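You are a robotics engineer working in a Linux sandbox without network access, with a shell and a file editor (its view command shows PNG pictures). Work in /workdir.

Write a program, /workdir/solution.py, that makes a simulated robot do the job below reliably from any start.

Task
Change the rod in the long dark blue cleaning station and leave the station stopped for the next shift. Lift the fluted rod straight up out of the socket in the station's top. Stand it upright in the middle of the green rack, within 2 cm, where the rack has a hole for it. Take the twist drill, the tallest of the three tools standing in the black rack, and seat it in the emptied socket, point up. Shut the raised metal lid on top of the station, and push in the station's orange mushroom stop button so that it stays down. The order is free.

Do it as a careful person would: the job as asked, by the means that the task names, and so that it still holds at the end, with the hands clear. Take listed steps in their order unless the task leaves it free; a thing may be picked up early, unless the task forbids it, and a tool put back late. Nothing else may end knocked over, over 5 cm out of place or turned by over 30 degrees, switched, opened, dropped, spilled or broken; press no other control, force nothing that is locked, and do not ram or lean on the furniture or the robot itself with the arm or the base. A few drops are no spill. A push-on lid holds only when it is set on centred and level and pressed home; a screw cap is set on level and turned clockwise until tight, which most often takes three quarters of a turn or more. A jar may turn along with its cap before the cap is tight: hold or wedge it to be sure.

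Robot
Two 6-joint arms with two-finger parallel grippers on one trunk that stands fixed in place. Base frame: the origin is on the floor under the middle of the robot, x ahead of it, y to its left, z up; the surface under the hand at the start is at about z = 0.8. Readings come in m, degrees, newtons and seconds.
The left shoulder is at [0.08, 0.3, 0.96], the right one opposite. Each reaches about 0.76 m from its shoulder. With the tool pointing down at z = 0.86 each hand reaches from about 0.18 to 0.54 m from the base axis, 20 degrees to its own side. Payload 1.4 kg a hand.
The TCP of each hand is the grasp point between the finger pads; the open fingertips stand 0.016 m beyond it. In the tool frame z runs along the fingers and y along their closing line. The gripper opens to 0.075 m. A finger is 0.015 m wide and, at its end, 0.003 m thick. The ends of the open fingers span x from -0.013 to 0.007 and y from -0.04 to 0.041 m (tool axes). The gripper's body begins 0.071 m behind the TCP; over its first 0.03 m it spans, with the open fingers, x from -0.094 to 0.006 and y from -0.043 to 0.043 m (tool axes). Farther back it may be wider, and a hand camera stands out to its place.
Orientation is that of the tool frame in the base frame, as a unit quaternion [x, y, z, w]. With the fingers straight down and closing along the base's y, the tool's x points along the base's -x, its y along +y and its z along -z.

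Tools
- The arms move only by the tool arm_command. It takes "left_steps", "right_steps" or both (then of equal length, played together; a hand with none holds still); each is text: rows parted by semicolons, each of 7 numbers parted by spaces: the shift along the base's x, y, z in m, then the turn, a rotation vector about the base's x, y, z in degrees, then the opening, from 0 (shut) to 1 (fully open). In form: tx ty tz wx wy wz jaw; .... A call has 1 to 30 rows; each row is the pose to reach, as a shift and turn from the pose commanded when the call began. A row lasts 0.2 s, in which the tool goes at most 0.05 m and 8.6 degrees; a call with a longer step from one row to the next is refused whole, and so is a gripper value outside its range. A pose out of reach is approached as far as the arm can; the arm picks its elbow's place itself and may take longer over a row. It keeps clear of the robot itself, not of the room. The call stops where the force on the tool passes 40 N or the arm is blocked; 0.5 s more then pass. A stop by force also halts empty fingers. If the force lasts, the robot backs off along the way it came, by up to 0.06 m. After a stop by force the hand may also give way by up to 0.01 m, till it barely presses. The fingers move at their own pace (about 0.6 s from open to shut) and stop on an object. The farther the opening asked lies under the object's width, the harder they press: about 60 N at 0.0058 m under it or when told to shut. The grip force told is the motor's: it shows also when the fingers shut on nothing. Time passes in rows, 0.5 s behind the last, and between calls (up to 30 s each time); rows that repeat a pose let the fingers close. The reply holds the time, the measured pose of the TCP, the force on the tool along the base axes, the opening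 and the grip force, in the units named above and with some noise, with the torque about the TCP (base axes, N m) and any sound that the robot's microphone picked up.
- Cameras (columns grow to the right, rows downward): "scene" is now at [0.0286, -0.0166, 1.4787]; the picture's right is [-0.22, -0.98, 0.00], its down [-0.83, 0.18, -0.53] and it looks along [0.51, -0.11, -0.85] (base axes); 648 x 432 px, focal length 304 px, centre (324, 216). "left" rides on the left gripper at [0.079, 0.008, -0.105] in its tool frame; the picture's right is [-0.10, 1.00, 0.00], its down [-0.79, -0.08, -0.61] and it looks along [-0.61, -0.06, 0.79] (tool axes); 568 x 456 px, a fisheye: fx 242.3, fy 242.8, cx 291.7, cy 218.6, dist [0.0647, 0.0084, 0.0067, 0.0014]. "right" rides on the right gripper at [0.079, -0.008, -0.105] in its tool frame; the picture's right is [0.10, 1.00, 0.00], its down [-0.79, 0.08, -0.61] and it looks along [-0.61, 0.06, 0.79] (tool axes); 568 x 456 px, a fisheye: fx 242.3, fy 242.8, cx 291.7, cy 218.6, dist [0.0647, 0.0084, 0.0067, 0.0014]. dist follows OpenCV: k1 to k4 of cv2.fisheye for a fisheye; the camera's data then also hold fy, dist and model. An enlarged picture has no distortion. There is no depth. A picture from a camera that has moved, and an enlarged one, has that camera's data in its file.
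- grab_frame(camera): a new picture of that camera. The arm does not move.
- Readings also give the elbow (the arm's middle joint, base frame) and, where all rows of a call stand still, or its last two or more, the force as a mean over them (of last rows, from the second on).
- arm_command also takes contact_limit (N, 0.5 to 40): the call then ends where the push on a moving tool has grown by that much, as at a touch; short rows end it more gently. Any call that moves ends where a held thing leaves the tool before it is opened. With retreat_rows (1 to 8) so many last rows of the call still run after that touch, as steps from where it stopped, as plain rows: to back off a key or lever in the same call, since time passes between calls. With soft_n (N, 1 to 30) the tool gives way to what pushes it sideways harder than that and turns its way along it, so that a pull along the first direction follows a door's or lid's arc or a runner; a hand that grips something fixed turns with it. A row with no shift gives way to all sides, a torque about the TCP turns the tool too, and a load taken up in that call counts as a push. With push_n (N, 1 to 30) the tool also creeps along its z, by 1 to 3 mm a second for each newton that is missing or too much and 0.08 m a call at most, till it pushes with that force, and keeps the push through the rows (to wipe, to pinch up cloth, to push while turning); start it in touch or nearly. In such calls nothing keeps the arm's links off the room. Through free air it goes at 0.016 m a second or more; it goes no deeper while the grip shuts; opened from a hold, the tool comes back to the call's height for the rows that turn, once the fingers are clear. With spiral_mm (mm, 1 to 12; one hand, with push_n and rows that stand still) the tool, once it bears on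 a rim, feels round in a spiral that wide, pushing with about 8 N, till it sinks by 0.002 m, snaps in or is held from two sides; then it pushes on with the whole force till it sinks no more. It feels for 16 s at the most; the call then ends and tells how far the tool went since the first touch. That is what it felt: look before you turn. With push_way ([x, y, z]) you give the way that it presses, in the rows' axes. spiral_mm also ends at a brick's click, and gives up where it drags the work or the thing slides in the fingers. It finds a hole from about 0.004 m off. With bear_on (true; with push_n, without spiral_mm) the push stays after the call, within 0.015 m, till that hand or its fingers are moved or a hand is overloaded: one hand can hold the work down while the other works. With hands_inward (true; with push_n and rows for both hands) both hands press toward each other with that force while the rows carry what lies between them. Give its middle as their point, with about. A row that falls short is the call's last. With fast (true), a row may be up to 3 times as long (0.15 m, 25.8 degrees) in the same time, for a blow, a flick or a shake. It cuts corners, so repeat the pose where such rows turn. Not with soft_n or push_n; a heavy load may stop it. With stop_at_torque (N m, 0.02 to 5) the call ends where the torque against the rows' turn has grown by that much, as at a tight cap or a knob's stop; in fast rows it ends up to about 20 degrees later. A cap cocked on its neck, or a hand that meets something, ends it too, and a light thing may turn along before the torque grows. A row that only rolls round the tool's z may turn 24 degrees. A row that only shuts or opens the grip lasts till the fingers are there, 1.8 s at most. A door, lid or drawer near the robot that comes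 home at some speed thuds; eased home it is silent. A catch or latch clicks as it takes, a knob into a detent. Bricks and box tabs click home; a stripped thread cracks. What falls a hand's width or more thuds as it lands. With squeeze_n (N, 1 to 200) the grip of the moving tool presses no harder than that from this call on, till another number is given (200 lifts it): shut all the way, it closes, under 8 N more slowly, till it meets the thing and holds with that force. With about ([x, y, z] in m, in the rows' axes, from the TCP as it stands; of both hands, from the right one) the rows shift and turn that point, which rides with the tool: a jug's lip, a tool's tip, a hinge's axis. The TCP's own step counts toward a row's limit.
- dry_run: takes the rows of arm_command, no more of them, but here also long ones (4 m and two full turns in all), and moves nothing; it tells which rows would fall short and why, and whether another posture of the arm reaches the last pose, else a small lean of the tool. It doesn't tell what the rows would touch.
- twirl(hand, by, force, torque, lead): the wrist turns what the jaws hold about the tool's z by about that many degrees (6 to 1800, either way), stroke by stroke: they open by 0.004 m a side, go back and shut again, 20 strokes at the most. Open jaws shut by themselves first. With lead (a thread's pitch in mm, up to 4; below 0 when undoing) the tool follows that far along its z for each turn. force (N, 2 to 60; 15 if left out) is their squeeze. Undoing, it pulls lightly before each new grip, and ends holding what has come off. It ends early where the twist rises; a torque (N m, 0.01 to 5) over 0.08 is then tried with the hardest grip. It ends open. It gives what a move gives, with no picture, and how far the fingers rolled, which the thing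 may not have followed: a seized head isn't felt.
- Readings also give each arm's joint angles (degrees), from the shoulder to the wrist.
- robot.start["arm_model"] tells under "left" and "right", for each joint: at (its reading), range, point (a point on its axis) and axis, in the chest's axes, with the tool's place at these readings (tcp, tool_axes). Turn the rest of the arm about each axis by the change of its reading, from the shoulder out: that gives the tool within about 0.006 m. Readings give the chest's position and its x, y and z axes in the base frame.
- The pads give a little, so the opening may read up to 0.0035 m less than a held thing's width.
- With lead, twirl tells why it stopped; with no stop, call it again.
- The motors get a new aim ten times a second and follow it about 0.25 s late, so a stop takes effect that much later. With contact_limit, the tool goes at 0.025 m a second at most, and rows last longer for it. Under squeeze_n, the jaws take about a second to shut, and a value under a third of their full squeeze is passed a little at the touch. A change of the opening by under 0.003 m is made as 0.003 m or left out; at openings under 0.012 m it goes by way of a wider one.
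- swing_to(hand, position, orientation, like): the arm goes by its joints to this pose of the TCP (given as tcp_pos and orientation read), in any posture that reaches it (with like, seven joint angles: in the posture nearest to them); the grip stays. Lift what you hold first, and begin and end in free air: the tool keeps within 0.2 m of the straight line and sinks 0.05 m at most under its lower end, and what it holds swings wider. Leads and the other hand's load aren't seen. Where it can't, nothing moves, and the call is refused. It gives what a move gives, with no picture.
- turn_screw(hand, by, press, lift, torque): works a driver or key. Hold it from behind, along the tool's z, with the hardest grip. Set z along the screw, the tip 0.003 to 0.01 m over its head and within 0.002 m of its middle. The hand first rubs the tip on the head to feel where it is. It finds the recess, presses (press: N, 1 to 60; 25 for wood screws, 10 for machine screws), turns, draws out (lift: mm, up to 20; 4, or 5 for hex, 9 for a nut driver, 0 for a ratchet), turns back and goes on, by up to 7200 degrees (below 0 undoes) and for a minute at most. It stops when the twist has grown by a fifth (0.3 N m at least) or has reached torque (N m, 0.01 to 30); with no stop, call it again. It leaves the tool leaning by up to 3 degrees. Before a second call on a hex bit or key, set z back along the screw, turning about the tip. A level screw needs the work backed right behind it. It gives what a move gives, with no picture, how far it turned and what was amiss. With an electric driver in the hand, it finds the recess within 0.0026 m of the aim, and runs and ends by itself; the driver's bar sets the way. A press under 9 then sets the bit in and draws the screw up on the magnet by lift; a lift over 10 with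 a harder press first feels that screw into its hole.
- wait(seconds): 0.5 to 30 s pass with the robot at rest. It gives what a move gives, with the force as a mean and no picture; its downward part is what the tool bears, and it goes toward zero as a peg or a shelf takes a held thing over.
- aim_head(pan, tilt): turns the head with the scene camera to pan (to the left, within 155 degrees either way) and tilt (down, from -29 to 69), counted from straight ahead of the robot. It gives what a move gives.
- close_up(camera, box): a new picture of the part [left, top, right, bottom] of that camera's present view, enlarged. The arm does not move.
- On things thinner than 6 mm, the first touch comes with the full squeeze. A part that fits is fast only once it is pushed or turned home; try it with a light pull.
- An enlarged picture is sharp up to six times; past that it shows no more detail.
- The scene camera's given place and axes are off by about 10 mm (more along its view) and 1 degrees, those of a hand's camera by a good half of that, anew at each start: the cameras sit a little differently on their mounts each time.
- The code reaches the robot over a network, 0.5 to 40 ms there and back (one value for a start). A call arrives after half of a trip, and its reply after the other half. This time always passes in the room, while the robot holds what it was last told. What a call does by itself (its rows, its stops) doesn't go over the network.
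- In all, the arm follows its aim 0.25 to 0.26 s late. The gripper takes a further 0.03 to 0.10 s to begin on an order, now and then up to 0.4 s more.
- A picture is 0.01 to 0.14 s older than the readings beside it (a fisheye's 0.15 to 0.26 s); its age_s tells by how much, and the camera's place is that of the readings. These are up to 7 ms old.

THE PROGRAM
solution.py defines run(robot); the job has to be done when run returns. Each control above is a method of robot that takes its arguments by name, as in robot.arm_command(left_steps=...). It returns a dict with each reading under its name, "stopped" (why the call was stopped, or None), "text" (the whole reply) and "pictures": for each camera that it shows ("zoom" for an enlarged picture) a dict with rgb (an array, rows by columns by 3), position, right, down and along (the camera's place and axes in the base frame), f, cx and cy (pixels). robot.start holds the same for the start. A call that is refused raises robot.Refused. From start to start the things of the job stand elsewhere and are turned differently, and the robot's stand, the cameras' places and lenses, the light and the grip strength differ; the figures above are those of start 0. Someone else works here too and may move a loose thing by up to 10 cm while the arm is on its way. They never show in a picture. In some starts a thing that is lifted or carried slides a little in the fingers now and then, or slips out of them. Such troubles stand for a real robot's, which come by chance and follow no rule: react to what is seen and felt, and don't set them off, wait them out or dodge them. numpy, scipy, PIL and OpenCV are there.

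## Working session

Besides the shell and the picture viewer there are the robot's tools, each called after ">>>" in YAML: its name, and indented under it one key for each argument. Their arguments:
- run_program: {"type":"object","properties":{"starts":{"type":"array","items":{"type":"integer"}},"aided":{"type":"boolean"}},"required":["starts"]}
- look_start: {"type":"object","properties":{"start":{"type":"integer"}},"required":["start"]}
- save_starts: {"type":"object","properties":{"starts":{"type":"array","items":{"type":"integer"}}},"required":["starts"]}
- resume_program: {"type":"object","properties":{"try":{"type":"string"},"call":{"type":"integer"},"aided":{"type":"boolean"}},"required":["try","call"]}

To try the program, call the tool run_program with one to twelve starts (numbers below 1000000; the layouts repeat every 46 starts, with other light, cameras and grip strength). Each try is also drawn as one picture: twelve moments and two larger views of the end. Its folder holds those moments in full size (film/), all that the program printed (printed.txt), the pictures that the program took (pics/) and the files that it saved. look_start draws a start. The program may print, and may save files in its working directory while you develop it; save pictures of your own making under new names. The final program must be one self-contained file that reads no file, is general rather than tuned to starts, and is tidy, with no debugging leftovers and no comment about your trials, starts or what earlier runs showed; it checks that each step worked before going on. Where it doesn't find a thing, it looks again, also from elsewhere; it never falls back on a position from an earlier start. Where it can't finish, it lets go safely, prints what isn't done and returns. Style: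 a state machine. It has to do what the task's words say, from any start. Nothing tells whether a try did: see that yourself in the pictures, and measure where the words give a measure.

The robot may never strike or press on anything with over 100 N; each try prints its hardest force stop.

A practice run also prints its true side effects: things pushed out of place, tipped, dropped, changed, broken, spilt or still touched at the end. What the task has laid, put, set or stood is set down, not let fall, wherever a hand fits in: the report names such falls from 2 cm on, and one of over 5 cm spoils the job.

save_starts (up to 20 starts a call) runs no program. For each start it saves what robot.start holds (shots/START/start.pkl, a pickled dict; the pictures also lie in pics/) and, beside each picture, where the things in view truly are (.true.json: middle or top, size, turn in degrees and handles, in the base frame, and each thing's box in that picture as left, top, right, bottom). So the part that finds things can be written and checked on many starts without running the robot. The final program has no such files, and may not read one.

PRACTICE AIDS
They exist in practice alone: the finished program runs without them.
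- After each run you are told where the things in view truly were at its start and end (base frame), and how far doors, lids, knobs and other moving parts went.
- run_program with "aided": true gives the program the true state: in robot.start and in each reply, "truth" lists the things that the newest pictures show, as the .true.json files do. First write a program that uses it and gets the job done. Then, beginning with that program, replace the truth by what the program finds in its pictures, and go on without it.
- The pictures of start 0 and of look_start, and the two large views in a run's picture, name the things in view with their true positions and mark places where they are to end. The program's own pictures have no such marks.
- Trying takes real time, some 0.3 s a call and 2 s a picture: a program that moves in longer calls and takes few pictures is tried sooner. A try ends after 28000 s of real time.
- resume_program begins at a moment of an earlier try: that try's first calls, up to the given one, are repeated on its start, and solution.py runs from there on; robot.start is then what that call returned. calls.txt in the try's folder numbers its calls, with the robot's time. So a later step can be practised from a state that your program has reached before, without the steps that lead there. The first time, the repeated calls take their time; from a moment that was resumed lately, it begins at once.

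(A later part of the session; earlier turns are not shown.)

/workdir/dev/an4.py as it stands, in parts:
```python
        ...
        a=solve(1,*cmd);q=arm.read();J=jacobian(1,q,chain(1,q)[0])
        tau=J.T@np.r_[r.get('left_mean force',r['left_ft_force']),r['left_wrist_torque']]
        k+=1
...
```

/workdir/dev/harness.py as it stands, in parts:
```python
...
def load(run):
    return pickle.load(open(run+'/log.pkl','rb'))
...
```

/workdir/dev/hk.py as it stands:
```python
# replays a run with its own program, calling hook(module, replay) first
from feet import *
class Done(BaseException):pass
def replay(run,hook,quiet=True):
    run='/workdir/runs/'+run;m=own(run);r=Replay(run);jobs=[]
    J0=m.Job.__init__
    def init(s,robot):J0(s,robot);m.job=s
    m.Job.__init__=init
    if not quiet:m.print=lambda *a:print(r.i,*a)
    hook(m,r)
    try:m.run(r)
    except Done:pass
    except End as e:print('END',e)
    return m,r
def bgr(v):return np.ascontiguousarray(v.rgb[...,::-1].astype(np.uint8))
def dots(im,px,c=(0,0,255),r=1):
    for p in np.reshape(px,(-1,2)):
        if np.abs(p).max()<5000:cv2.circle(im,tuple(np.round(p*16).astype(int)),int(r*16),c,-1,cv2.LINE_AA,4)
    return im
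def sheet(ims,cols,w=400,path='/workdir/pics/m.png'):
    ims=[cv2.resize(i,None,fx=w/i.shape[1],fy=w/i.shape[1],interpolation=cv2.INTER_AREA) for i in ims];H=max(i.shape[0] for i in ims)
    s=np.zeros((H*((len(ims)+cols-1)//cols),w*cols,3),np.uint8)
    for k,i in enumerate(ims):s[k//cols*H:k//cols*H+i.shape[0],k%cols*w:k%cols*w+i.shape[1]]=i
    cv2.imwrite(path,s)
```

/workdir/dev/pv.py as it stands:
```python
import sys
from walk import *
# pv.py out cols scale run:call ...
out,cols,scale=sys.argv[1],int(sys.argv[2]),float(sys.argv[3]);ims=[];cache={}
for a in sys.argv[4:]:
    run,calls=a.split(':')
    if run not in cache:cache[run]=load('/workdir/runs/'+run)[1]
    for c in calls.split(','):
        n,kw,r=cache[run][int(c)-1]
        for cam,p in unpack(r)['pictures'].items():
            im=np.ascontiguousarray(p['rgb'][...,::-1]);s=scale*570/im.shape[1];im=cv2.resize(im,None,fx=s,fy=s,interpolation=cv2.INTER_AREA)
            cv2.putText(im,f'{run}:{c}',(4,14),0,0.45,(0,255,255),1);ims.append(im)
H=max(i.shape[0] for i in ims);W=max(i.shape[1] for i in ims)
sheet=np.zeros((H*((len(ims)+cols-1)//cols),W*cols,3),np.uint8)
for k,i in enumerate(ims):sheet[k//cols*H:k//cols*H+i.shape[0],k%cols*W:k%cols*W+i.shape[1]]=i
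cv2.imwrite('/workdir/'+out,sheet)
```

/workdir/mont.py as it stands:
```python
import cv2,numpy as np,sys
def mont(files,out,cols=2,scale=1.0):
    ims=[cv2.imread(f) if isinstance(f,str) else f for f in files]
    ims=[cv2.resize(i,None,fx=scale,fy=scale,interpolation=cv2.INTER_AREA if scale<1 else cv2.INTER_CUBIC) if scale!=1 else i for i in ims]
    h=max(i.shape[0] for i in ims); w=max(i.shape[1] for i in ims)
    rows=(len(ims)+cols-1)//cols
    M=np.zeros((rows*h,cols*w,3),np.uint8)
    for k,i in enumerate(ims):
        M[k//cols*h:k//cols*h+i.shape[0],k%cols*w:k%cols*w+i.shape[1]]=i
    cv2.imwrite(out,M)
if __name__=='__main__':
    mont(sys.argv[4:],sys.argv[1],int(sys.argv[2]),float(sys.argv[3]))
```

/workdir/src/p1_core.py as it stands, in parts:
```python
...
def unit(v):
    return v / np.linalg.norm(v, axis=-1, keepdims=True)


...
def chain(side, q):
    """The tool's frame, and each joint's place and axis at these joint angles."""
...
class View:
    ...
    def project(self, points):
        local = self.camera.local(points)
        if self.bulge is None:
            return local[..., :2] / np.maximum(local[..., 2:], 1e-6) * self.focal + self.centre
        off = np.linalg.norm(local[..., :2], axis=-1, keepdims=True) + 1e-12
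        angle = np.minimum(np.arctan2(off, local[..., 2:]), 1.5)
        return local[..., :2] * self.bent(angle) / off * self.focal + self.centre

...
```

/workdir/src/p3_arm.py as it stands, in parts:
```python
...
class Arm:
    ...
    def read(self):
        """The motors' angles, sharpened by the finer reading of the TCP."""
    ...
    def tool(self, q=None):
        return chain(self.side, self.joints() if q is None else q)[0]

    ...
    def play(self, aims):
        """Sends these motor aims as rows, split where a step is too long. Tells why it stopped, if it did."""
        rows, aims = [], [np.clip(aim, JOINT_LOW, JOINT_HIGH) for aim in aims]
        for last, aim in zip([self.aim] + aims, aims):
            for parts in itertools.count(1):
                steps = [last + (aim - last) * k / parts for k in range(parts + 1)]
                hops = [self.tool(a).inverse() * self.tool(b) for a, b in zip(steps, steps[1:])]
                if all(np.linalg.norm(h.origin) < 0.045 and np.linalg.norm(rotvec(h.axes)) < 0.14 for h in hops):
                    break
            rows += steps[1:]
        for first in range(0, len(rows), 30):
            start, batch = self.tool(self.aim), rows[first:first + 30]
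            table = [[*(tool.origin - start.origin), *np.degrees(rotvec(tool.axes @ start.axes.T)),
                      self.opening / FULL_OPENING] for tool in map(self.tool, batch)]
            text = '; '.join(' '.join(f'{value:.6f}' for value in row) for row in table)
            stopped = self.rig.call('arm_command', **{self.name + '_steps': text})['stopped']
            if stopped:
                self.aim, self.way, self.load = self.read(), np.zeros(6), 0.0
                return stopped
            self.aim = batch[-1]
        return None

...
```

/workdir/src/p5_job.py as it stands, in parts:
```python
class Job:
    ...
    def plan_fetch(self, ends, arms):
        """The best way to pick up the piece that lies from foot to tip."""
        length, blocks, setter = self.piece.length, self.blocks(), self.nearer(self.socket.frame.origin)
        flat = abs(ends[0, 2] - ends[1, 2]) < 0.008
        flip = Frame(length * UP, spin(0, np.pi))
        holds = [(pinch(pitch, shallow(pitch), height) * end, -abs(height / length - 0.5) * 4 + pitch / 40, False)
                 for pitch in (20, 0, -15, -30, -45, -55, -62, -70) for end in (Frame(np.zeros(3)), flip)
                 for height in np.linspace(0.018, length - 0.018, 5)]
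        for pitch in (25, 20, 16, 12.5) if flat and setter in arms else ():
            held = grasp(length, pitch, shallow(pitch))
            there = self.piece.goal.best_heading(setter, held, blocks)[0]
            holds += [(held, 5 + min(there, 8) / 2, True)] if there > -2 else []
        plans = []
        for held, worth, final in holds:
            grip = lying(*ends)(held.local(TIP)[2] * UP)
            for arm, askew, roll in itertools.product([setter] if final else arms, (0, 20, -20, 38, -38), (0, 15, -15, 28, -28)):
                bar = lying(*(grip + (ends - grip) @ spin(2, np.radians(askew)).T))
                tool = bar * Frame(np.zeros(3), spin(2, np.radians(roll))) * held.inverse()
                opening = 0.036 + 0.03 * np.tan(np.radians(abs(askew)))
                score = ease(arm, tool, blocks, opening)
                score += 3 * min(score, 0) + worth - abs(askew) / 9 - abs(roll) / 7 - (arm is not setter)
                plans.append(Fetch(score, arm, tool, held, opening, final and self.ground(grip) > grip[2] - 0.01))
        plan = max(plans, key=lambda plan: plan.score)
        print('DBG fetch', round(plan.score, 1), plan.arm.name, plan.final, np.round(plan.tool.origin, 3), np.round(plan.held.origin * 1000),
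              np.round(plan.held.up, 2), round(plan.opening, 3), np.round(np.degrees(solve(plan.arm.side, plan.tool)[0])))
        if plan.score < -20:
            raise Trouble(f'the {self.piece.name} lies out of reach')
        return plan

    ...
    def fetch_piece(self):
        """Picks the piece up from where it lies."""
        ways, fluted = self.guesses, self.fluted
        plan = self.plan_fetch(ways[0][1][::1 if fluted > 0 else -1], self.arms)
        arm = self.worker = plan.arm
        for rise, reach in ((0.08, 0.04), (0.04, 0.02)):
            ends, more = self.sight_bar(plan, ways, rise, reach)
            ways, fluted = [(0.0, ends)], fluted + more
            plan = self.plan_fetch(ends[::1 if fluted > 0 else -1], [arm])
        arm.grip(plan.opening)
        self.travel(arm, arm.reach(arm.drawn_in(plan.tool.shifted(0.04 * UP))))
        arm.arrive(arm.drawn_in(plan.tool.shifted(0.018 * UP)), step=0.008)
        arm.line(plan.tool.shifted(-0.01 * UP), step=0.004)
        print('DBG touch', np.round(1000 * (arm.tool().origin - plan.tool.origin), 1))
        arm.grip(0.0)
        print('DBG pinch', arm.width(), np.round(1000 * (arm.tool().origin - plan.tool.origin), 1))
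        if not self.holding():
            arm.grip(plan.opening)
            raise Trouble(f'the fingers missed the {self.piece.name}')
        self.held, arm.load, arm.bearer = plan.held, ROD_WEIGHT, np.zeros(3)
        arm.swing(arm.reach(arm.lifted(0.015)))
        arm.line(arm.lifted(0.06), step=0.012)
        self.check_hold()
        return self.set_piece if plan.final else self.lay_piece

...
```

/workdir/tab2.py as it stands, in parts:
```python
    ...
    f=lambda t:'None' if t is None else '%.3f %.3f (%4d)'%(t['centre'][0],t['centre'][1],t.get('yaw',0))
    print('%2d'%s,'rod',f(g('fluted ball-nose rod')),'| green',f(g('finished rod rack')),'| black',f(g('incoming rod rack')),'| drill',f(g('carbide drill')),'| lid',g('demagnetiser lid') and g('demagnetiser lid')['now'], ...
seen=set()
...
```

```bash
cd /workdir/dev; python3 pv.py pics/m.png 2 1.0 031_start48:188,206; python3 - <<'E'
from walk import *
st,log=load('/workdir/runs/031_start48')
for i in (186,187,188,189,190,191,192):
    n,kw,r=log[i-1];print(i,n,r.get('clock'),r['text'][:300].replace('\n',' | ') if n!='arm_command' else (r['left_tcp_pos'],r['left_wrist_torque']))
print(log[186][1])
E
```

```text
186 arm_command 259.9 ([0.7399, 0.0586, 1.0432], [-0.03, -0.08, 0.0])
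187 arm_command 262.5 ([0.6541, 0.1264, 1.0473], [0.01, 0.13, 0.0])
188 close_up None 1.95 times; it has an f, cx and cy of its own
189 close_up None 3.54 times; it has an f, cx and cy of its own
190 close_up None 3.56 times; it has an f, cx and cy of its own
191 arm_command 267.0 ([0.3422, 0.2238, 1.051], [-0.06, -0.08, -0.02])
192 arm_command 272.7 ([0.1143, 0.5868, 1.0488], [0.01, 0.01, 0.01])
{'left_steps': '0.001398 0.008109 0.024274 -0.202679 -1.553589 -0.760141 0.533333; -0.004077 0.013720 0.023689 0.429803 -0.104293 -0.755194 0.533333; -0.013422 0.022468 0.022589 1.365528 2.128028 -0.754421 0.533333; -0.026437 0.033397 0.020880 2.457825 4.885296 -0.764727 0.533333; -0.042112 0.045192 0.018599 3.552257 7.841354 -0.789309 0.533333; -0.058497 0.056355 0.015995 4.516074 10.638567 -0.825189 0.533333; -0.072994 0.065462 0.013525 5.254975 12.932048 -0.863582 0.533333; -0.082991 0.071391 0.011740 5.714390 14.435089 -0.893060 0.533333; -0.086558 0.073444 0.011087 5.869695 14.958175 -0.904113 0.533333; -0.086558 0.073444 0.011087 5.869695 14.958175 -0.904113 0.533333'}
```

View /workdir/pics/m.png

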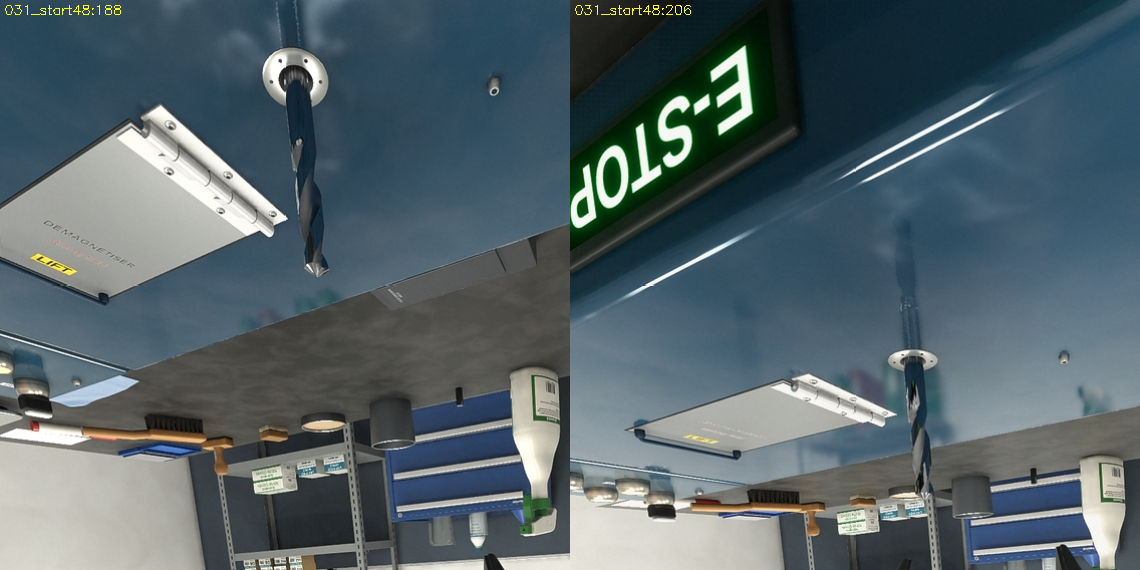

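```bash
cd /workdir/dev; cat > an22.py <<'E'
from harness import *
from scipy.spatial.transform import Rotation as R
rows=[]
for run in sum([sorted(glob.glob('/workdir/runs/'+p)) for p in sys.argv[1:]],[]):
    if not os.path.exists(run+'/log.pkl'):continue
    st,log=load(run);rd=dict(st);off={};rec=[]
    for i,(n,kw,r) in enumerate(log):
        if isinstance(r,tuple):continue
        if n in('close_up','grab_frame'):
            h=kw['camera']
            if h=='scene':continue
            p=list(r['pictures'].values())[0]
            ax=R.from_matrix(np.array([p['right'],p['down'],p['along']]).T)
            rec.append((i+1,h,ax.inv().apply(np.array(rd[h+'_tcp_pos'])-p['position']),log[i-1][0],len(log[i-1][1].get(h+'_steps','').split(';'))))
        else:rd.update(r)
    for h in('left','right'):
        v=[x for x in rec if x[1]==h]
        if len(v)<5:continue
        med=np.median([x[2] for x in v],0)
        rows+=[(1000*np.linalg.norm(x[2]-med),run.split('/')[-1],x[0],x[3],x[4]) for x in v]
d=np.array([r[0] for r in rows]);print(len(d),np.percentile(d,[50,90,95,99,99.5]))
for r in sorted(rows,reverse=True)[:25]:print(round(r[0],2),*r[1:])
E
python3 an22.py '02[6-9]*' '031*'
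```

```text
2615 [0.3677 0.9654 1.2012 1.5063 1.6337]
2.78 028_start11 190 close_up 1
2.05 027_start11 5 arm_command 3
1.92 027_start11 101 close_up 1
1.88 028_start11 5 arm_command 3
1.88 028_start16 5 arm_command 3
1.85 026_start11 5 arm_command 3
1.82 027_start11 7 arm_command 6
1.74 028_start11 199 arm_command 4
1.71 028_start11 7 arm_command 6
1.71 028_start16 7 arm_command 6
1.68 026_start18 7 arm_command 6
1.65 029_start3 276 arm_command 5
1.65 026_start24 124 arm_command 3
1.63 029_start1 340 arm_command 5
1.63 026_start11 7 arm_command 6
1.62 026_start24 130 arm_command 5
1.62 028_start16 176 close_up 1
1.62 029_start1 407 arm_command 5
1.6 029_start1 244 arm_command 5
1.55 026_start23 102 arm_command 3
1.54 031_start30 15 arm_command 5
1.54 026_start23 285 arm_command 3
1.53 029_start3 279 arm_command 5
1.52 026_start24 13 arm_command 3
1.51 029_start1 272 arm_command 5
```

```bash
cd /workdir/dev; cat > an22.py <<'E'
from harness import *
rows=[]
for run in sum([sorted(glob.glob('/workdir/runs/'+p)) for p in sys.argv[1:]],[]):
    if not os.path.exists(run+'/log.pkl'):continue
    st,log=load(run)
    for i in range(2,len(log)):
        a,b=log[i-1],log[i]
        if a[0] in('close_up','grab_frame') and b[0] in('close_up','grab_frame') and a[1]['camera']==b[1]['camera']!='scene':
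            p,q=(list(x[2]['pictures'].values())[0] for x in (a,b))
            rows.append((1000*np.linalg.norm(np.array(p['position'])-q['position']),np.degrees(np.linalg.norm(np.array(p['along'])-q['along'])),run.split('/')[-1],i+1,log[i-2][0],log[i-2][2].get(a[1]['camera']+'_joint angles')))
d=np.array([r[:2] for r in rows]);print(len(d),np.percentile(d,[50,90,95,99,99.5],axis=0))
for r in sorted(rows,reverse=True,key=lambda r:r[0])[:16]:print(round(r[0],2),round(r[1],2),*r[2:])
E
python3 an22.py '02[5-9]*' '031*'; grep -h -A1 "DBG state find_piece" ../runs/02[6-9]*/dbg.txt ../runs/031*/dbg.txt | grep sighted | head -0; python3 - <<'E'
import glob,re,numpy as np
# size of first-fit shifts in sight_station
v=[]
for f in sorted(glob.glob('/workdir/runs/02[6-9]*/dbg.txt')+glob.glob('/workdir/runs/031*/dbg.txt')):
    for l in open(f):
        m=re.match(r'(\d+) DBG round 0.01255 ([\d.]+) \[(.*)\]',l)
        if m and float(m[2])>0.6:
            d=np.linalg.norm([float(x) for x in m[3].split()])
            if d>28:v.append((f.split('/')[-2],m[1],m[2],m[3]))
print(*v,sep='\n')
E
```

```text
861 [[0.     0.    ]
 [0.1    0.0128]
 [0.2    0.0263]
 [0.5598 0.0837]
 [0.9141 0.1241]]
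1.36 0.08 027_start16 142 arm_command [18.6, 65.7, 0.0, 35.4, 9.0, 88.5, -0.4]
1.36 0.26 028_start11 190 arm_command [14.0, 46.4, 0.0, 49.0, 33.8, 84.9, 1.1]
1.28 0.08 031_start48 189 arm_command [15.3, 39.2, 0.0, 54.5, 27.2, 85.2, -4.2]
1.04 0.13 028_start16 176 arm_command [18.7, 67.2, 0.0, 28.6, 15.1, 87.3, 0.4]
0.93 0.11 027_start11 101 arm_command [58.6, 8.2, 0.0, 130.0, -2.2, 155.4, 44.9]
0.88 0.2 026_start21 185 arm_command [-0.9, 40.4, 0.0, 58.9, 33.7, 87.0, -3.0]
0.83 0.13 031_start48 190 close_up None
0.73 0.13 029_start0 519 arm_command [21.0, 56.0, 0.0, 54.7, -9.4, 97.9, 1.0]
0.59 0.05 028_start16 301 arm_command [18.7, 65.0, 0.0, 31.7, 11.2, 87.9, -0.1]
0.54 0.04 031_start33 361 arm_command [-0.8, 55.2, 0.0, 50.7, 8.9, 90.3, 0.1]
0.46 0.04 026_start23 300 arm_command [12.2, 30.4, 0.0, 77.3, 18.5, 93.5, 1.2]
0.46 0.02 026_start14 137 arm_command [11.0, 56.4, 0.0, 44.7, 11.0, 87.9, -1.9]
0.46 0.08 027_start16 56 arm_command [16.0, 46.0, 0.0, 46.2, 31.6, 85.4, -1.6]
0.46 0.06 031_start57 182 arm_command [17.8, 71.2, 0.0, 27.8, 9.6, 87.5, 3.6]
0.42 0.04 027_start17 56 arm_command [14.2, 34.4, 0.0, 66.1, 25.4, 86.0, -2.4]
0.41 0.1 029_start1 49 arm_command [37.1, -27.5, 0.0, 122.9, 55.8, 89.7, -0.8]
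('028_start16', '193', '0.68', ' 36.2 -17.2 -20.6')
('031_start48', '188', '0.86', ' 42.8 -27.1 -50.5')
```

```bash
cd /workdir/runs; for a in 027_start16:142 028_start11:190 028_start16:176 027_start11:101 026_start21:185 029_start0:519 028_start16:301 031_start33:361; do r=${a%:*}; c=${a#*:}; echo "== $a"; awk -v c=$c '$1>=c-2 && $1<=c+2' $r/dbg.txt | cut -c1-110 | grep -v "slid .* None" | head -8; done; cd ../dev; python3 - <<'E'
from harness import *
for run,i in (('031_start48',187),('028_start11',188),('026_start21',183),('027_start16',140),('028_start16',174)):
    st,log=load('/workdir/runs/'+run);n,kw,r=log[i-1];h='left' if 'left_steps' in kw else 'right'
    rows=np.array([[float(x) for x in s.split()] for s in kw[h+'_steps'].split(';')]);prev=[l[2]['clock'] for l in log[:i-1] if l[0]=='arm_command'][-1]
    print(run,i,len(rows),r['clock']-prev,np.round(1000*np.linalg.norm(np.diff(rows[:,:3],axis=0),axis=1)),r[h+'_ft_force'],r[h+'_wrist_torque'])
E
```

```text
== 027_start16:142
141 DBG round 0.01255 0.28 [-2.  -2.7  0.2]
141 DBG round 0.01255 0.56 [-2.5 -5.6  0.6]
142 DBG foot 0.83 0.48 [0.9188 0.5513]
142 DBG slid 0.0 [ 1.3 -1.5 -1.4]
144 DBG round 0.01255 0.99 [0.6 1.1 0.7]
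== 028_start11:190
189 DBG round 0.01255 0.99 [-13.    8.4   7.7]
189 DBG round 0.01255 0.32 [ 70.5 -28.2 -31.9]
189 DBG round 0.01255 0.33 [ 56.9 -23.  -24.4]
190 DBG round 0.01255 0.99 [0.3 1.6 1. ]
190 DBG round 0.01255 0.22 [ 25.2  -9.1 -11.4]
190 DBG round 0.01255 0.24 [ 48.1 -19.  -21.4]
191 DBG put -99.0 18
191 set_piece: the socket is out of reach with this grasp
== 028_start16:176
175 DBG round 0.01255 0.99 [ 0.7 -1.5 -1.8]
176 DBG foot 1.0 0.91 [1.0006 0.9653]
176 DBG slid 0.0 [ 0.9 -0.8  0.1]
178 DBG round 0.01255 0.82 [0.1 1.6 2.3]
== 027_start11:101
100 DBG holes [ 0  6 16  2 15 16  0 16 16] [-2.5  4.5 -1.1]
101 DBG foot 0.34 0.8 [0.5378 0.7654]
101 DBG slid 0.0 [ 0.6  1.8 -1.4]
103 DBG holes [ 7 16 16  2 16 16  1 12 14] [ 1.7 -1.2  1.6]
== 026_start21:185
184 DBG ring 0.88 [-41.3  10.   19.4]
184 DBG ring 0.54 [-11.7   7.2   3.6]
184 DBG ring 0.31 [-28.5  17.7  16. ]
185 DBG ring 0.86 [ 9.6 -1.9 -4.1]
186 DBG stands [0.9912 0.8938] [np.float64(-4.1), np.float64(5.7)]
186 DBG state next_part
186 DBG state finish
== 029_start0:519
518 DBG round 0.01255 0.79 [-4.  -4.1  0.7]
519 DBG foot 1.0 0.74 [0.3642 1.0103]
519 DBG slid 0.0 [ 1.2 -1.1 -1. ]
521 DBG round 0.01255 0.65 [1.8 1.7 1.1]
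== 028_start16:301
300 DBG round 0.01255 0.12 [ 0.5 -4.2  0.8]
300 DBG round 0.01255 0.96 [-3.6 -8.6  1.4]
301 DBG foot 1.0 0.89 [1.0005 0.8546]
301 DBG slid 0.0 [-0.5  0.8 -0. ]
303 DBG round 0.01255 0.82 [ 0.5  3.5 -0.7]
== 031_start33:361
360 DBG round 0.01255 0.96 [-0.6 -2.7 -0.2]
361 DBG foot 0.91 0.62 [0.6298 0.9867]
361 DBG slid 0.0 [ 0.6  0.6 -0.2]
363 DBG round 0.01255 0.89 [-0.5  0.4 -0.8]
031_start48 187 10 2.6000000000000227 [ 8. 13. 17. 20. 20. 17. 12.  4.  0.] [10.2, -2.9, 4.1] [0.01, 0.13, 0.0]
028_start11 188 7 1.9000000000000057 [17. 25. 27. 21.  8.  0.] [-7.0, 1.5, -5.4] [-0.01, -0.05, 0.01]
026_start21 183 8 2.0999999999999943 [13. 20. 23. 22. 16.  6.  0.] [-4.8, -0.5, -4.1] [-0.01, -0.08, 0.02]
027_start16 140 3 1.299999999999983 [33.  0.] [-4.1, 1.6, 0.5] [-0.01, 0.04, 0.04]
028_start16 174 4 1.4000000000000057 [ 9. 11.  0.] [-16.6, 4.6, -2.6] [-0.02, -0.09, 0.01]
```

```bash
cd /workdir/dev; cat an16.py; python3 an16.py 031_start33 130 195 'fluted ball-nose rod' | cut -c1-170 | awk 'NR%1==0' | grep -E "^(134|13[5-7]|15[5-9]|16[0-4]|18[7-9]|19[0-3]) "; python3 pv.py pics/m.png 3 0.75 031_start33:134,137,158,184,187,215
```

```text
from walk import *
run=sys.argv[1];a,b=int(sys.argv[2]),int(sys.argv[3]);key=sys.argv[4]
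st,log=load('/workdir/runs/'+run);last=None
for i in range(a-1,b):
    n,kw,r=log[i]
    if isinstance(r,tuple):continue
    t=r.get('truth') or [];t=t['things'] if isinstance(t,dict) else t
    s=[f"{x['name'][:8]} {x.get('centre')} tilt {x.get('tilt')} yaw {x.get('yaw')}" for x in t if any(k in x['name'] for k in key.split(','))]
    h='right' if 'right' in str(kw) else 'left'
    print(i+1,n[:5],r.get(h+'_tcp_pos'),r.get(h+'_grip_width'),r.get('stopped') or '',s if s!=last else '');last=s
134 close None None  
135 arm_c [0.6845, 0.3841, 0.9244] 0.0746  ['fluted b [0.711, 0.466, 0.879] tilt 90 yaw -160.0']
136 arm_c [0.6839, 0.3847, 0.9233] 0.0746  
137 close None None  
155 close None None  
156 arm_c [0.6991, 0.4735, 0.9796] 0.0746  
157 arm_c [0.6991, 0.4733, 0.9794] 0.0746  
158 close None None  
159 arm_c [0.6995, 0.4735, 0.9813] 0.0595  
160 arm_c [0.6981, 0.4756, 0.9285] 0.0595  
161 arm_c [0.6999, 0.4767, 0.9161] 0.0595  
162 arm_c [0.7016, 0.4745, 0.8956] 0.0595  
163 arm_c [0.7025, 0.4751, 0.8947] 0.0  ['fluted b [0.764, 0.528, 0.879] tilt 90 yaw -125.0']
164 arm_c [0.7051, 0.4817, 0.897] 0.0593  ['fluted b [0.765, 0.529, 0.879] tilt 90 yaw -125.0']
187 close None None  
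188 arm_c [0.7232, 0.546, 1.0064] 0.059  
189 arm_c [0.7305, 0.5412, 0.9155] 0.059  
190 arm_c [0.7344, 0.5405, 0.9154] 0.059  
191 arm_c [0.7365, 0.5398, 0.8944] 0.059  
192 arm_c [0.7396, 0.5403, 0.899] 0.0  ['fluted b [0.778, 0.549, 0.879] tilt 90 yaw -82.0']
193 arm_c [0.7382, 0.5392, 0.8957] 0.0598  ['fluted b [0.775, 0.571, 0.879] tilt 90 yaw 98.0']
```

View /workdir/pics/m.png

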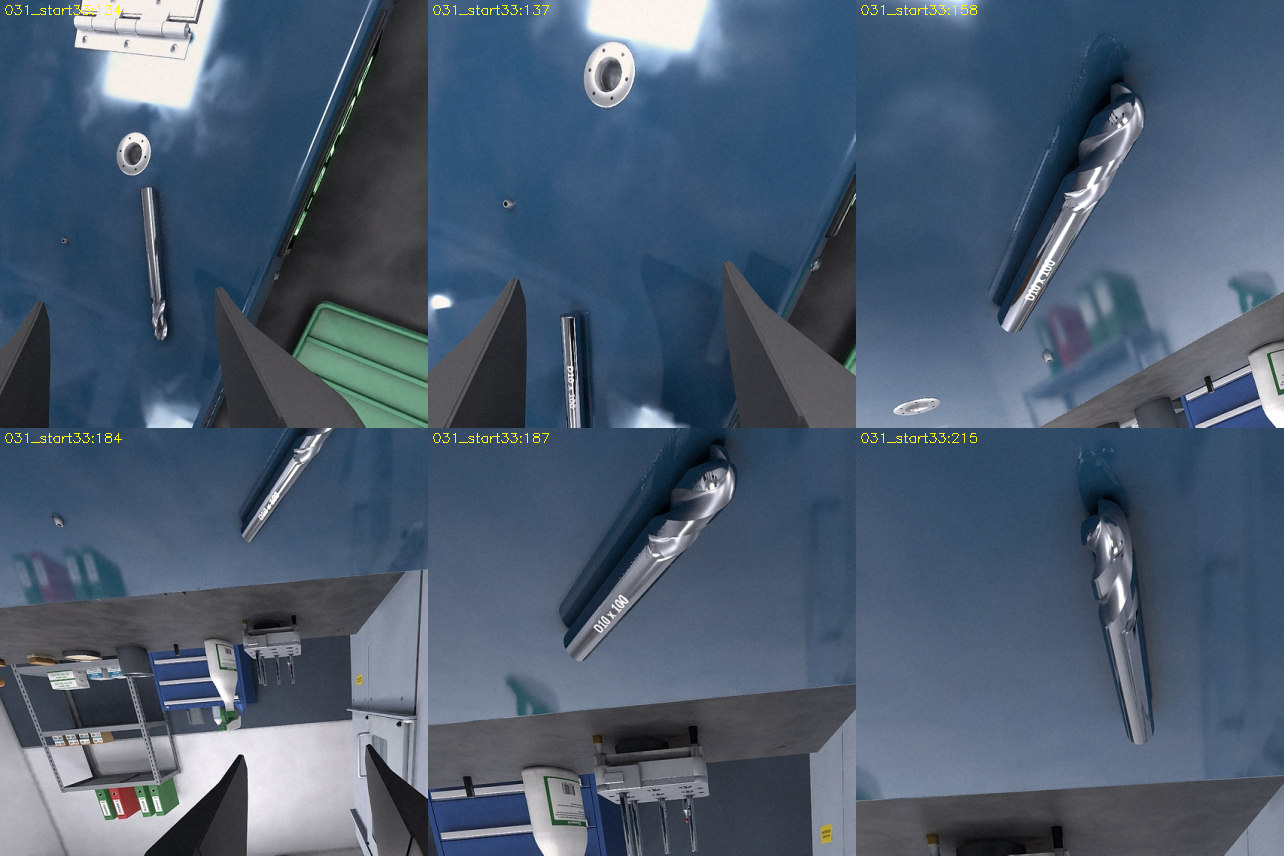

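```bash
cd /workdir/dev; cat > an23.py <<'E'
# geometry of every fetch: planned roll/askew/pitch and result
from hk import *
import re
for run in sum([sorted(glob.glob('/workdir/runs/'+p)) for p in sys.argv[1:]],[]):
    L=open(run+'/dbg.txt').read().split('\n');st,log=load(run)
    W=__import__('walk')
    for k,l in enumerate(L):
        if 'DBG pinch' not in l:continue
        i=int(l.split()[0]);f=[x for x in L[:k] if 'DBG fetch' in x][-1];b=eval([x for x in L[:k] if 'DBG bar ' in x][-1].split('bar')[1])
        h=f.split()[4];q=np.radians([float(x) for x in f[f.rindex('[')+1:-1].split()]);T=W.chain(1 if h=='left' else -1,q)[0]
        b=np.array(b);u=W.unit(b[1]-b[0]);y=T.axes[:,1];z=T.axes[:,2]
        tip=T(W.TIP);along=(tip-b[0])@u
        print(run[-11:],i,h[0],f.split()[5],'roll %3.0f askew %3.0f down %3.0f along %3.0f z0 %.3f rise %3.0f'%(np.degrees(np.arcsin(y[2])),np.degrees(np.arcsin(y@u)),np.degrees(np.arcsin(-z[2])),1000*along,b[:,2].min(),1000*abs(b[1,2]-b[0,2])),'| touch',L[k-1].split('touch')[1],'pinch',l.split('pinch')[1])
E
python3 an23.py '029*' '031*'
```

```text
/029_start0 121 l False roll  -0 askew  -1 down  60 along  47 z0 0.805 rise   0 | touch  [-0.1 -1.1 -3.4] pinch  0.0088 [ 3.   2.5 -3.6]
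/029_start0 158 l True roll  -1 askew   0 down  65 along  48 z0 0.805 rise   0 | touch  [ 1.4  0.2 -0.5] pinch  0.009 [ 2.1 -0.1 -0.3]
/029_start0 276 l True roll -28 askew   0 down  60 along  77 z0 0.810 rise   0 | touch  [-2.3 -1.2  0.1] pinch  0.0 [-1.5 -1.7 -1. ]
/029_start0 307 r False roll   0 askew   0 down  75 along  38 z0 0.810 rise   0 | touch  [-0.9  1.1 -3.1] pinch  0.0087 [-4.8  5.2 -3.6]
/029_start0 358 l False roll  14 askew  -0 down  76 along  47 z0 0.808 rise  27 | touch  [-0.1 -2.3 -8.7] pinch  0.009 [ -0.   -0.5 -11.2]
/029_start0 394 r False roll  -0 askew   0 down  61 along  15 z0 0.809 rise  49 | touch  [  0.2   1.  -10.5] pinch  0.0 [ -0.2   0.7 -11.4]
/029_start0 426 l True roll   0 askew  -0 down  69 along  60 z0 0.810 rise   0 | touch  [ 1.3 -1.  -3.9] pinch  0.008 [ 0.6 -1.  -5.3]
/029_start0 466 l False roll -15 askew  -0 down  18 along  26 z0 0.878 rise  15 | touch  [ 2.7  0.9 -1.2] pinch  0.0087 [ 2.9  3.1 -3.3]
/029_start0 504 l True roll   0 askew  -1 down  77 along  73 z0 0.810 rise   0 | touch  [-1.4 -0.9 -9.8] pinch  0.009 [ -0.8  -1.1 -10.1]
/029_start1 136 l True roll  -0 askew  -1 down  65 along  54 z0 0.839 rise   0 | touch  [ 0.5 -1.   2.3] pinch  0.0088 [ 0.2 -0.6  2.4]
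/029_start1 249 r False roll   0 askew  -0 down  70 along  39 z0 0.839 rise   0 | touch  [ 0.9  0.8 -1.5] pinch  0.009 [-4.7  1.8 -2.1]
/029_start1 277 r False roll  -0 askew   0 down  70 along  49 z0 0.838 rise   1 | touch  [-0.3 -0.  -1.4] pinch  0.0088 [-3.1  1.5 -1.7]
/029_start1 315 r False roll   0 askew   0 down  70 along  24 z0 0.839 rise   1 | touch  [0.9 0.8 5.1] pinch  0.0 [-0.4  0.3  5.1]
/029_start1 349 l False roll  -0 askew   0 down  69 along  37 z0 0.805 rise   0 | touch  [-0.3 -0.7 19.2] pinch  0.0272 [-2.8 -0.4 16.4]
/029_start1 383 l False roll  -1 askew  -0 down  70 along  40 z0 0.805 rise   0 | touch  [-0.7 -0.  16. ] pinch  0.0 [ 5.5 -2.   0.7]
/029_start1 417 l True roll   1 askew -20 down  74 along  22 z0 0.805 rise   0 | touch  [-0.4  1.1 -0. ] pinch  0.009 [-3.4  2.4 -0.3]
/029_start3 123 l False roll  -0 askew  -0 down  60 along  47 z0 0.806 rise   0 | touch  [-0.3 -1.7 -3.6] pinch  0.0086 [ 0.9 -4.2 -3.6]
/029_start3 159 l True roll   0 askew   0 down  65 along  44 z0 0.805 rise   1 | touch  [-0.3 -0.9 -2.8] pinch  0.0091 [-8.  -0.9 -3.4]
/029_start3 284 l True roll  -0 askew  38 down  70 along  31 z0 0.839 rise   0 | touch  [ 2.1 -1.2  0.8] pinch  0.0091 [ 3.  -3.4  0.7]
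/029_start4 250 l False roll  -0 askew   0 down  41 along  44 z0 0.827 rise  94 | touch  [ 0.3 -0.2 -9.2] pinch  0.0089 [ 0.5  0.2 -9.7]
/029_start4 287 l True roll  -0 askew   0 down  65 along  53 z0 0.805 rise   0 | touch  [1.7 0.6 5.9] pinch  0.0 [ 3.4 -2.5 -1.1]
/029_start4 319 l True roll   0 askew  20 down  65 along  54 z0 0.805 rise   0 | touch  [0.  0.5 6.1] pinch  0.0 [ 2.  -3.  -1.3]
/029_start4 352 l False roll   0 askew   1 down  44 along  59 z0 0.830 rise  91 | touch  [ 0.9  1.5 -9.4] pinch  0.0089 [ 1.2 -2.  -9.6]
/029_start4 389 l True roll   0 askew  20 down  65 along  56 z0 0.805 rise   0 | touch  [-0.4 -0.1 -2.2] pinch  0.0089 [-1.1 -1.3 -2.1]
031_start33 163 l False roll  14 askew -37 down  26 along  45 z0 0.880 rise   2 | touch  [ 2.3 -0.8  2. ] pinch  0.0 [ 3.2 -0.2  1. ]
031_start33 192 l False roll  -1 askew -37 down  21 along  34 z0 0.881 rise   0 | touch  [ 2.5 -0.4  1. ] pinch  0.0 [5.7 0.1 5.6]
031_start33 220 l False roll   0 askew  -0 down  20 along  18 z0 0.881 rise  12 | touch  [ 0.8  0.5 -5.2] pinch  0.0088 [ 0.9  0.6 -5.1]
031_start33 258 l True roll  -0 askew  -0 down  65 along  57 z0 0.805 rise   0 | touch  [ 0.4 -2.1  0.1] pinch  0.0091 [ 0.7 -2.2 -0. ]
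```

```bash
cd /workdir/dev; python3 an16.py 029_start4 281 289 'fluted ball-nose rod,incoming' | cut -c1-200; python3 an16.py 029_start4 313 321 'fluted ball-nose rod,incoming' | cut -c1-200;  grep -E "^(282|314) DBG (bar |fetch)" ../runs/029_start4/dbg.txt; python3 an16.py 029_start1 310 316 'carbide drill,incoming' | cut -c1-200; grep -E "^(31.) DBG (bar |fetch)" ../runs/029_start1/dbg.txt;python3 an16.py 029_start0 389 395 'carbide drill' | cut -c1-200; grep -E "^(38.|39.) DBG (bar |fetch)" ../runs/029_start0/dbg.txt
```

```text
281 arm_c [0.3577, -0.0803, 0.853] 0.0742  ['fluted b [0.349, -0.095, 0.805] tilt 90 yaw -30.0', 'incoming [0.371, 0.1, 0.817] tilt 0 yaw 0.0']
282 close None None  
283 arm_c [0.3577, -0.0802, 0.8528] 0.0363  
284 arm_c [0.3572, -0.0815, 0.8534] 0.0363  
285 arm_c [0.3564, -0.0817, 0.8314] 0.0363  
286 arm_c [0.3592, -0.0812, 0.8202] 0.0363  
287 arm_c [0.361, -0.0845, 0.813] 0.0  ['fluted b [0.344, -0.096, 0.805] tilt 90 yaw -27.0', 'incoming [0.371, 0.1, 0.817] tilt 0 yaw 0.0']
288 arm_c [0.3659, -0.0903, 0.8138] 0.036  ['fluted b [0.318, -0.085, 0.805] tilt 90 yaw 156.0', 'incoming [0.37, 0.102, 0.817] tilt 0 yaw 0.0']
289 arm_c [0.3589, -0.0845, 0.8229] 0.036  ['fluted b [0.318, -0.085, 0.805] tilt 90 yaw 156.0', 'incoming [0.37, 0.103, 0.817] tilt 0 yaw 0.0']
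313 arm_c [0.3303, -0.0702, 0.8566] 0.0749  ['fluted b [0.318, -0.085, 0.805] tilt 90 yaw 156.0', 'incoming [0.37, 0.103, 0.817] tilt 0 yaw 0.0']
314 close None None  
315 arm_c [0.3307, -0.0701, 0.8559] 0.0469  
316 arm_c [0.3307, -0.0699, 0.8548] 0.0469  
317 arm_c [0.3282, -0.0684, 0.834] 0.0469  
318 arm_c [0.329, -0.0692, 0.8217] 0.0469  
319 arm_c [0.331, -0.0729, 0.8142] 0.0  ['fluted b [0.313, -0.085, 0.805] tilt 90 yaw 158.0', 'incoming [0.37, 0.103, 0.817] tilt 0 yaw 0.0']
320 arm_c [0.3371, -0.0793, 0.8143] 0.0465  ['fluted b [0.23, -0.052, 0.805] tilt 90 yaw 158.0', 'incoming [0.368, 0.109, 0.817] tilt 0 yaw -1.0']
321 arm_c [0.3316, -0.0753, 0.8226] 0.0465  ['fluted b [0.228, -0.052, 0.805] tilt 90 yaw 158.0', 'incoming [0.367, 0.11, 0.817] tilt 0 yaw -1.0']
282 DBG bar [[0.328, -0.149, 0.805], [0.378, -0.062, 0.805]]
282 DBG fetch 19.0 left True [ 0.361 -0.092  0.817] [54.  0. 39.] [-0.91  0.   -0.42] 0.036 [ -40.   51.   76.   48.   25. -101.]
314 DBG bar [[0.303, -0.138, 0.805], [0.344, -0.047, 0.805]]
314 DBG fetch 16.8 left True [ 0.333 -0.08   0.817] [54.  0. 39.] [-0.91  0.   -0.42] 0.047 [-41.  53.  74.  55.  25. -86.]
310 close None None  ['carbide  [0.278, -0.054, 0.805] tilt 90 yaw -31.0', 'incoming [0.372, -0.101, 0.817] tilt 0 yaw 1.0']
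311 arm_c [0.3283, -0.044, 0.885] 0.0357  
312 arm_c [0.3316, -0.0409, 0.8892] 0.0357  
313 arm_c [0.3312, -0.0421, 0.8637] 0.0357  
314 arm_c [0.3325, -0.0406, 0.8529] 0.0357  
315 arm_c [0.3311, -0.0411, 0.8529] 0.0  
316 arm_c [0.3304, -0.0424, 0.855] 0.036  
310 DBG bar [[0.323, -0.037, 0.84], [0.325, -0.126, 0.839]]
310 DBG fetch 8.3 right False [ 0.323 -0.05   0.852] [67.  0. 38.] [-0.94  0.   -0.34] 0.036 [ 53.  47.  74.  75.  12. -37.]
389 close None None  ['carbide  [0.481, 0.044, 0.805] tilt 90 yaw -31.0']
390 arm_c [0.3766, -0.1379, 0.8791] 0.036  
391 arm_c [0.3432, -0.1268, 0.898] 0.036  
392 arm_c [0.3443, -0.1295, 0.8793] 0.036  
393 arm_c [0.3442, -0.1279, 0.8509] 0.036  
394 arm_c [0.3438, -0.1282, 0.85] 0.0  
395 arm_c [0.3431, -0.1291, 0.8492] 0.036  
382 DBG fetch 8.4 right False [ 0.399 -0.133  0.846] [43.  0.  1.] [-0.97  0.    0.26] 0.036 [ 17.  50.  69.  75. -12.  38.]
386 DBG bar [[0.344, -0.123, 0.858], [0.416, -0.143, 0.809]]
386 DBG fetch 6.4 right False [ 0.383 -0.136  0.846] [43.  0.  1.] [-0.97  0.    0.26] 0.047 [ 15.  42.  84.  66. -14.  49.]
389 DBG bar [[0.342, -0.124, 0.858], [0.416, -0.134, 0.809]]
389 DBG fetch 6.3 right False [ 0.348 -0.125  0.865] [8. 0. 3.] [-0.47  0.    0.88] 0.036 [ 36.   8. 124.  26.  20.  40.]
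```

```bash
cd /workdir/dev; cat > b7.py <<'E'
from hk import *
ims=[]
def mk(calls):
  def hook(m,r):
    of=m.fit_bar;last={}
    def ff(view,ends,reach):
        out=of(view,ends,reach);last['v']=view;last['e']=out[1];return out
    m.fit_bar=ff
    op=m.Job.plan_fetch
    def pf(s,ends,arms):
        p=op(s,ends,arms)
        if r.i in calls:
            v=last['v'];im=bgr(v);dots(im,v.project(np.linspace(ends[0],ends[1],12)),r=2)
            for y in(-.5,.5):dots(im,v.project(p.tool(np.array([[0.004,y*p.opening,0.016]]))),(0,255,0),4)
            dots(im,v.project(p.arm.tool()(m.FINGERTIPS)),(255,255,0),4);ims.append(im)
            print(r.i,np.degrees(p.arm.bias),p.arm.mount,v.camera.origin)
        if r.i>=max(calls):raise Done()
        return p
    m.Job.plan_fetch=pf
  return hook
for a in sys.argv[1:]:
    run,c=a.split(':');replay(run,mk([int(x) for x in c.split(',')]))
sheet(ims,3,440)
E
python3 b7.py 029_start4:282,314,384; python3 - <<'E'
from harness import *
st,log=load('/workdir/runs/029_start4')
for i in (281,284,285,286,287,288,313,317,318,319,320):
    r=log[i-1][2];print(i,r['left_joint angles'],r['left_ft_force'],r['left_wrist_torque'],r['left_elbow'],[l for l in r['text'].splitlines() if 'heard' in l])
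E
```

```text
282 [ 0.      0.5597 -0.5559 -2.3311  2.2928  0.9532] [-0.0133  0.0007  0.0119] [ 0.3433 -0.1047  0.9688]
314 [ 0.      0.5597 -0.5559 -2.3311  2.2928  0.9532] [-0.0133  0.0007  0.0119] [ 0.3132 -0.09    0.9709]
384 [ 0.      0.5597 -0.5559 -2.3311  2.2928  0.9532] [-0.0133  0.0007  0.0119] [ 0.2219 -0.0569  0.9694]
281 [39.6, 47.4, 0.0, 73.4, 57.1, 67.7, 101.8] [-0.1, 0.5, 1.6] [0.02, 0.04, -0.06] [0.225, 0.1632, 1.139] []
284 [39.8, 47.4, 0.0, 73.6, 56.8, 67.6, 101.9] [1.6, -0.4, -0.9] [0.04, -0.03, 0.02] [0.225, 0.1632, 1.139] []
285 [39.9, 49.1, 0.0, 75.7, 53.2, 67.7, 102.3] [0.5, -0.3, 1.6] [0.07, 0.0, -0.01] [0.2292, 0.1591, 1.1331] []
286 [39.6, 50.2, 0.0, 76.4, 51.0, 67.6, 101.9] [1.8, -1.7, 8.5] [0.99, -0.31, 0.05] [0.2322, 0.158, 1.1289] []
287 [39.5, 50.9, 0.0, 77.4, 48.2, 66.8, 102.3] [-0.7, 0.6, 3.8] [0.0, 0.1, 0.03] [0.233, 0.1569, 1.1261] []
288 [39.7, 50.9, 0.0, 77.4, 45.9, 66.8, 102.1] [-0.9, -0.8, 2.2] [0.08, -0.02, -0.07] [0.2329, 0.1559, 1.1259] []
313 [40.7, 49.1, 0.0, 69.9, 65.0, 67.5, 87.7] [-4.4, 2.8, 0.9] [0.0, -0.02, 0.01] [0.2261, 0.1569, 1.1331] []
317 [40.7, 49.9, 0.0, 73.7, 60.1, 67.3, 87.6] [0.0, 0.0, 1.1] [0.01, -0.01, -0.03] [0.228, 0.155, 1.13] []
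318 [40.7, 51.1, 0.0, 74.6, 57.8, 67.2, 87.5] [-3.6, 3.7, 7.4] [0.7, -0.41, -0.04] [0.2309, 0.1532, 1.1259] []
319 [40.5, 52.5, 0.0, 74.4, 56.2, 66.1, 87.5] [0.2, 0.2, 4.2] [0.37, -0.15, 0.0] [0.234, 0.1512, 1.121] []
320 [40.6, 52.4, 0.0, 74.4, 53.8, 66.0, 87.3] [4.1, -3.7, 3.2] [0.28, -0.04, -0.16] [0.234, 0.1512, 1.121] []
```

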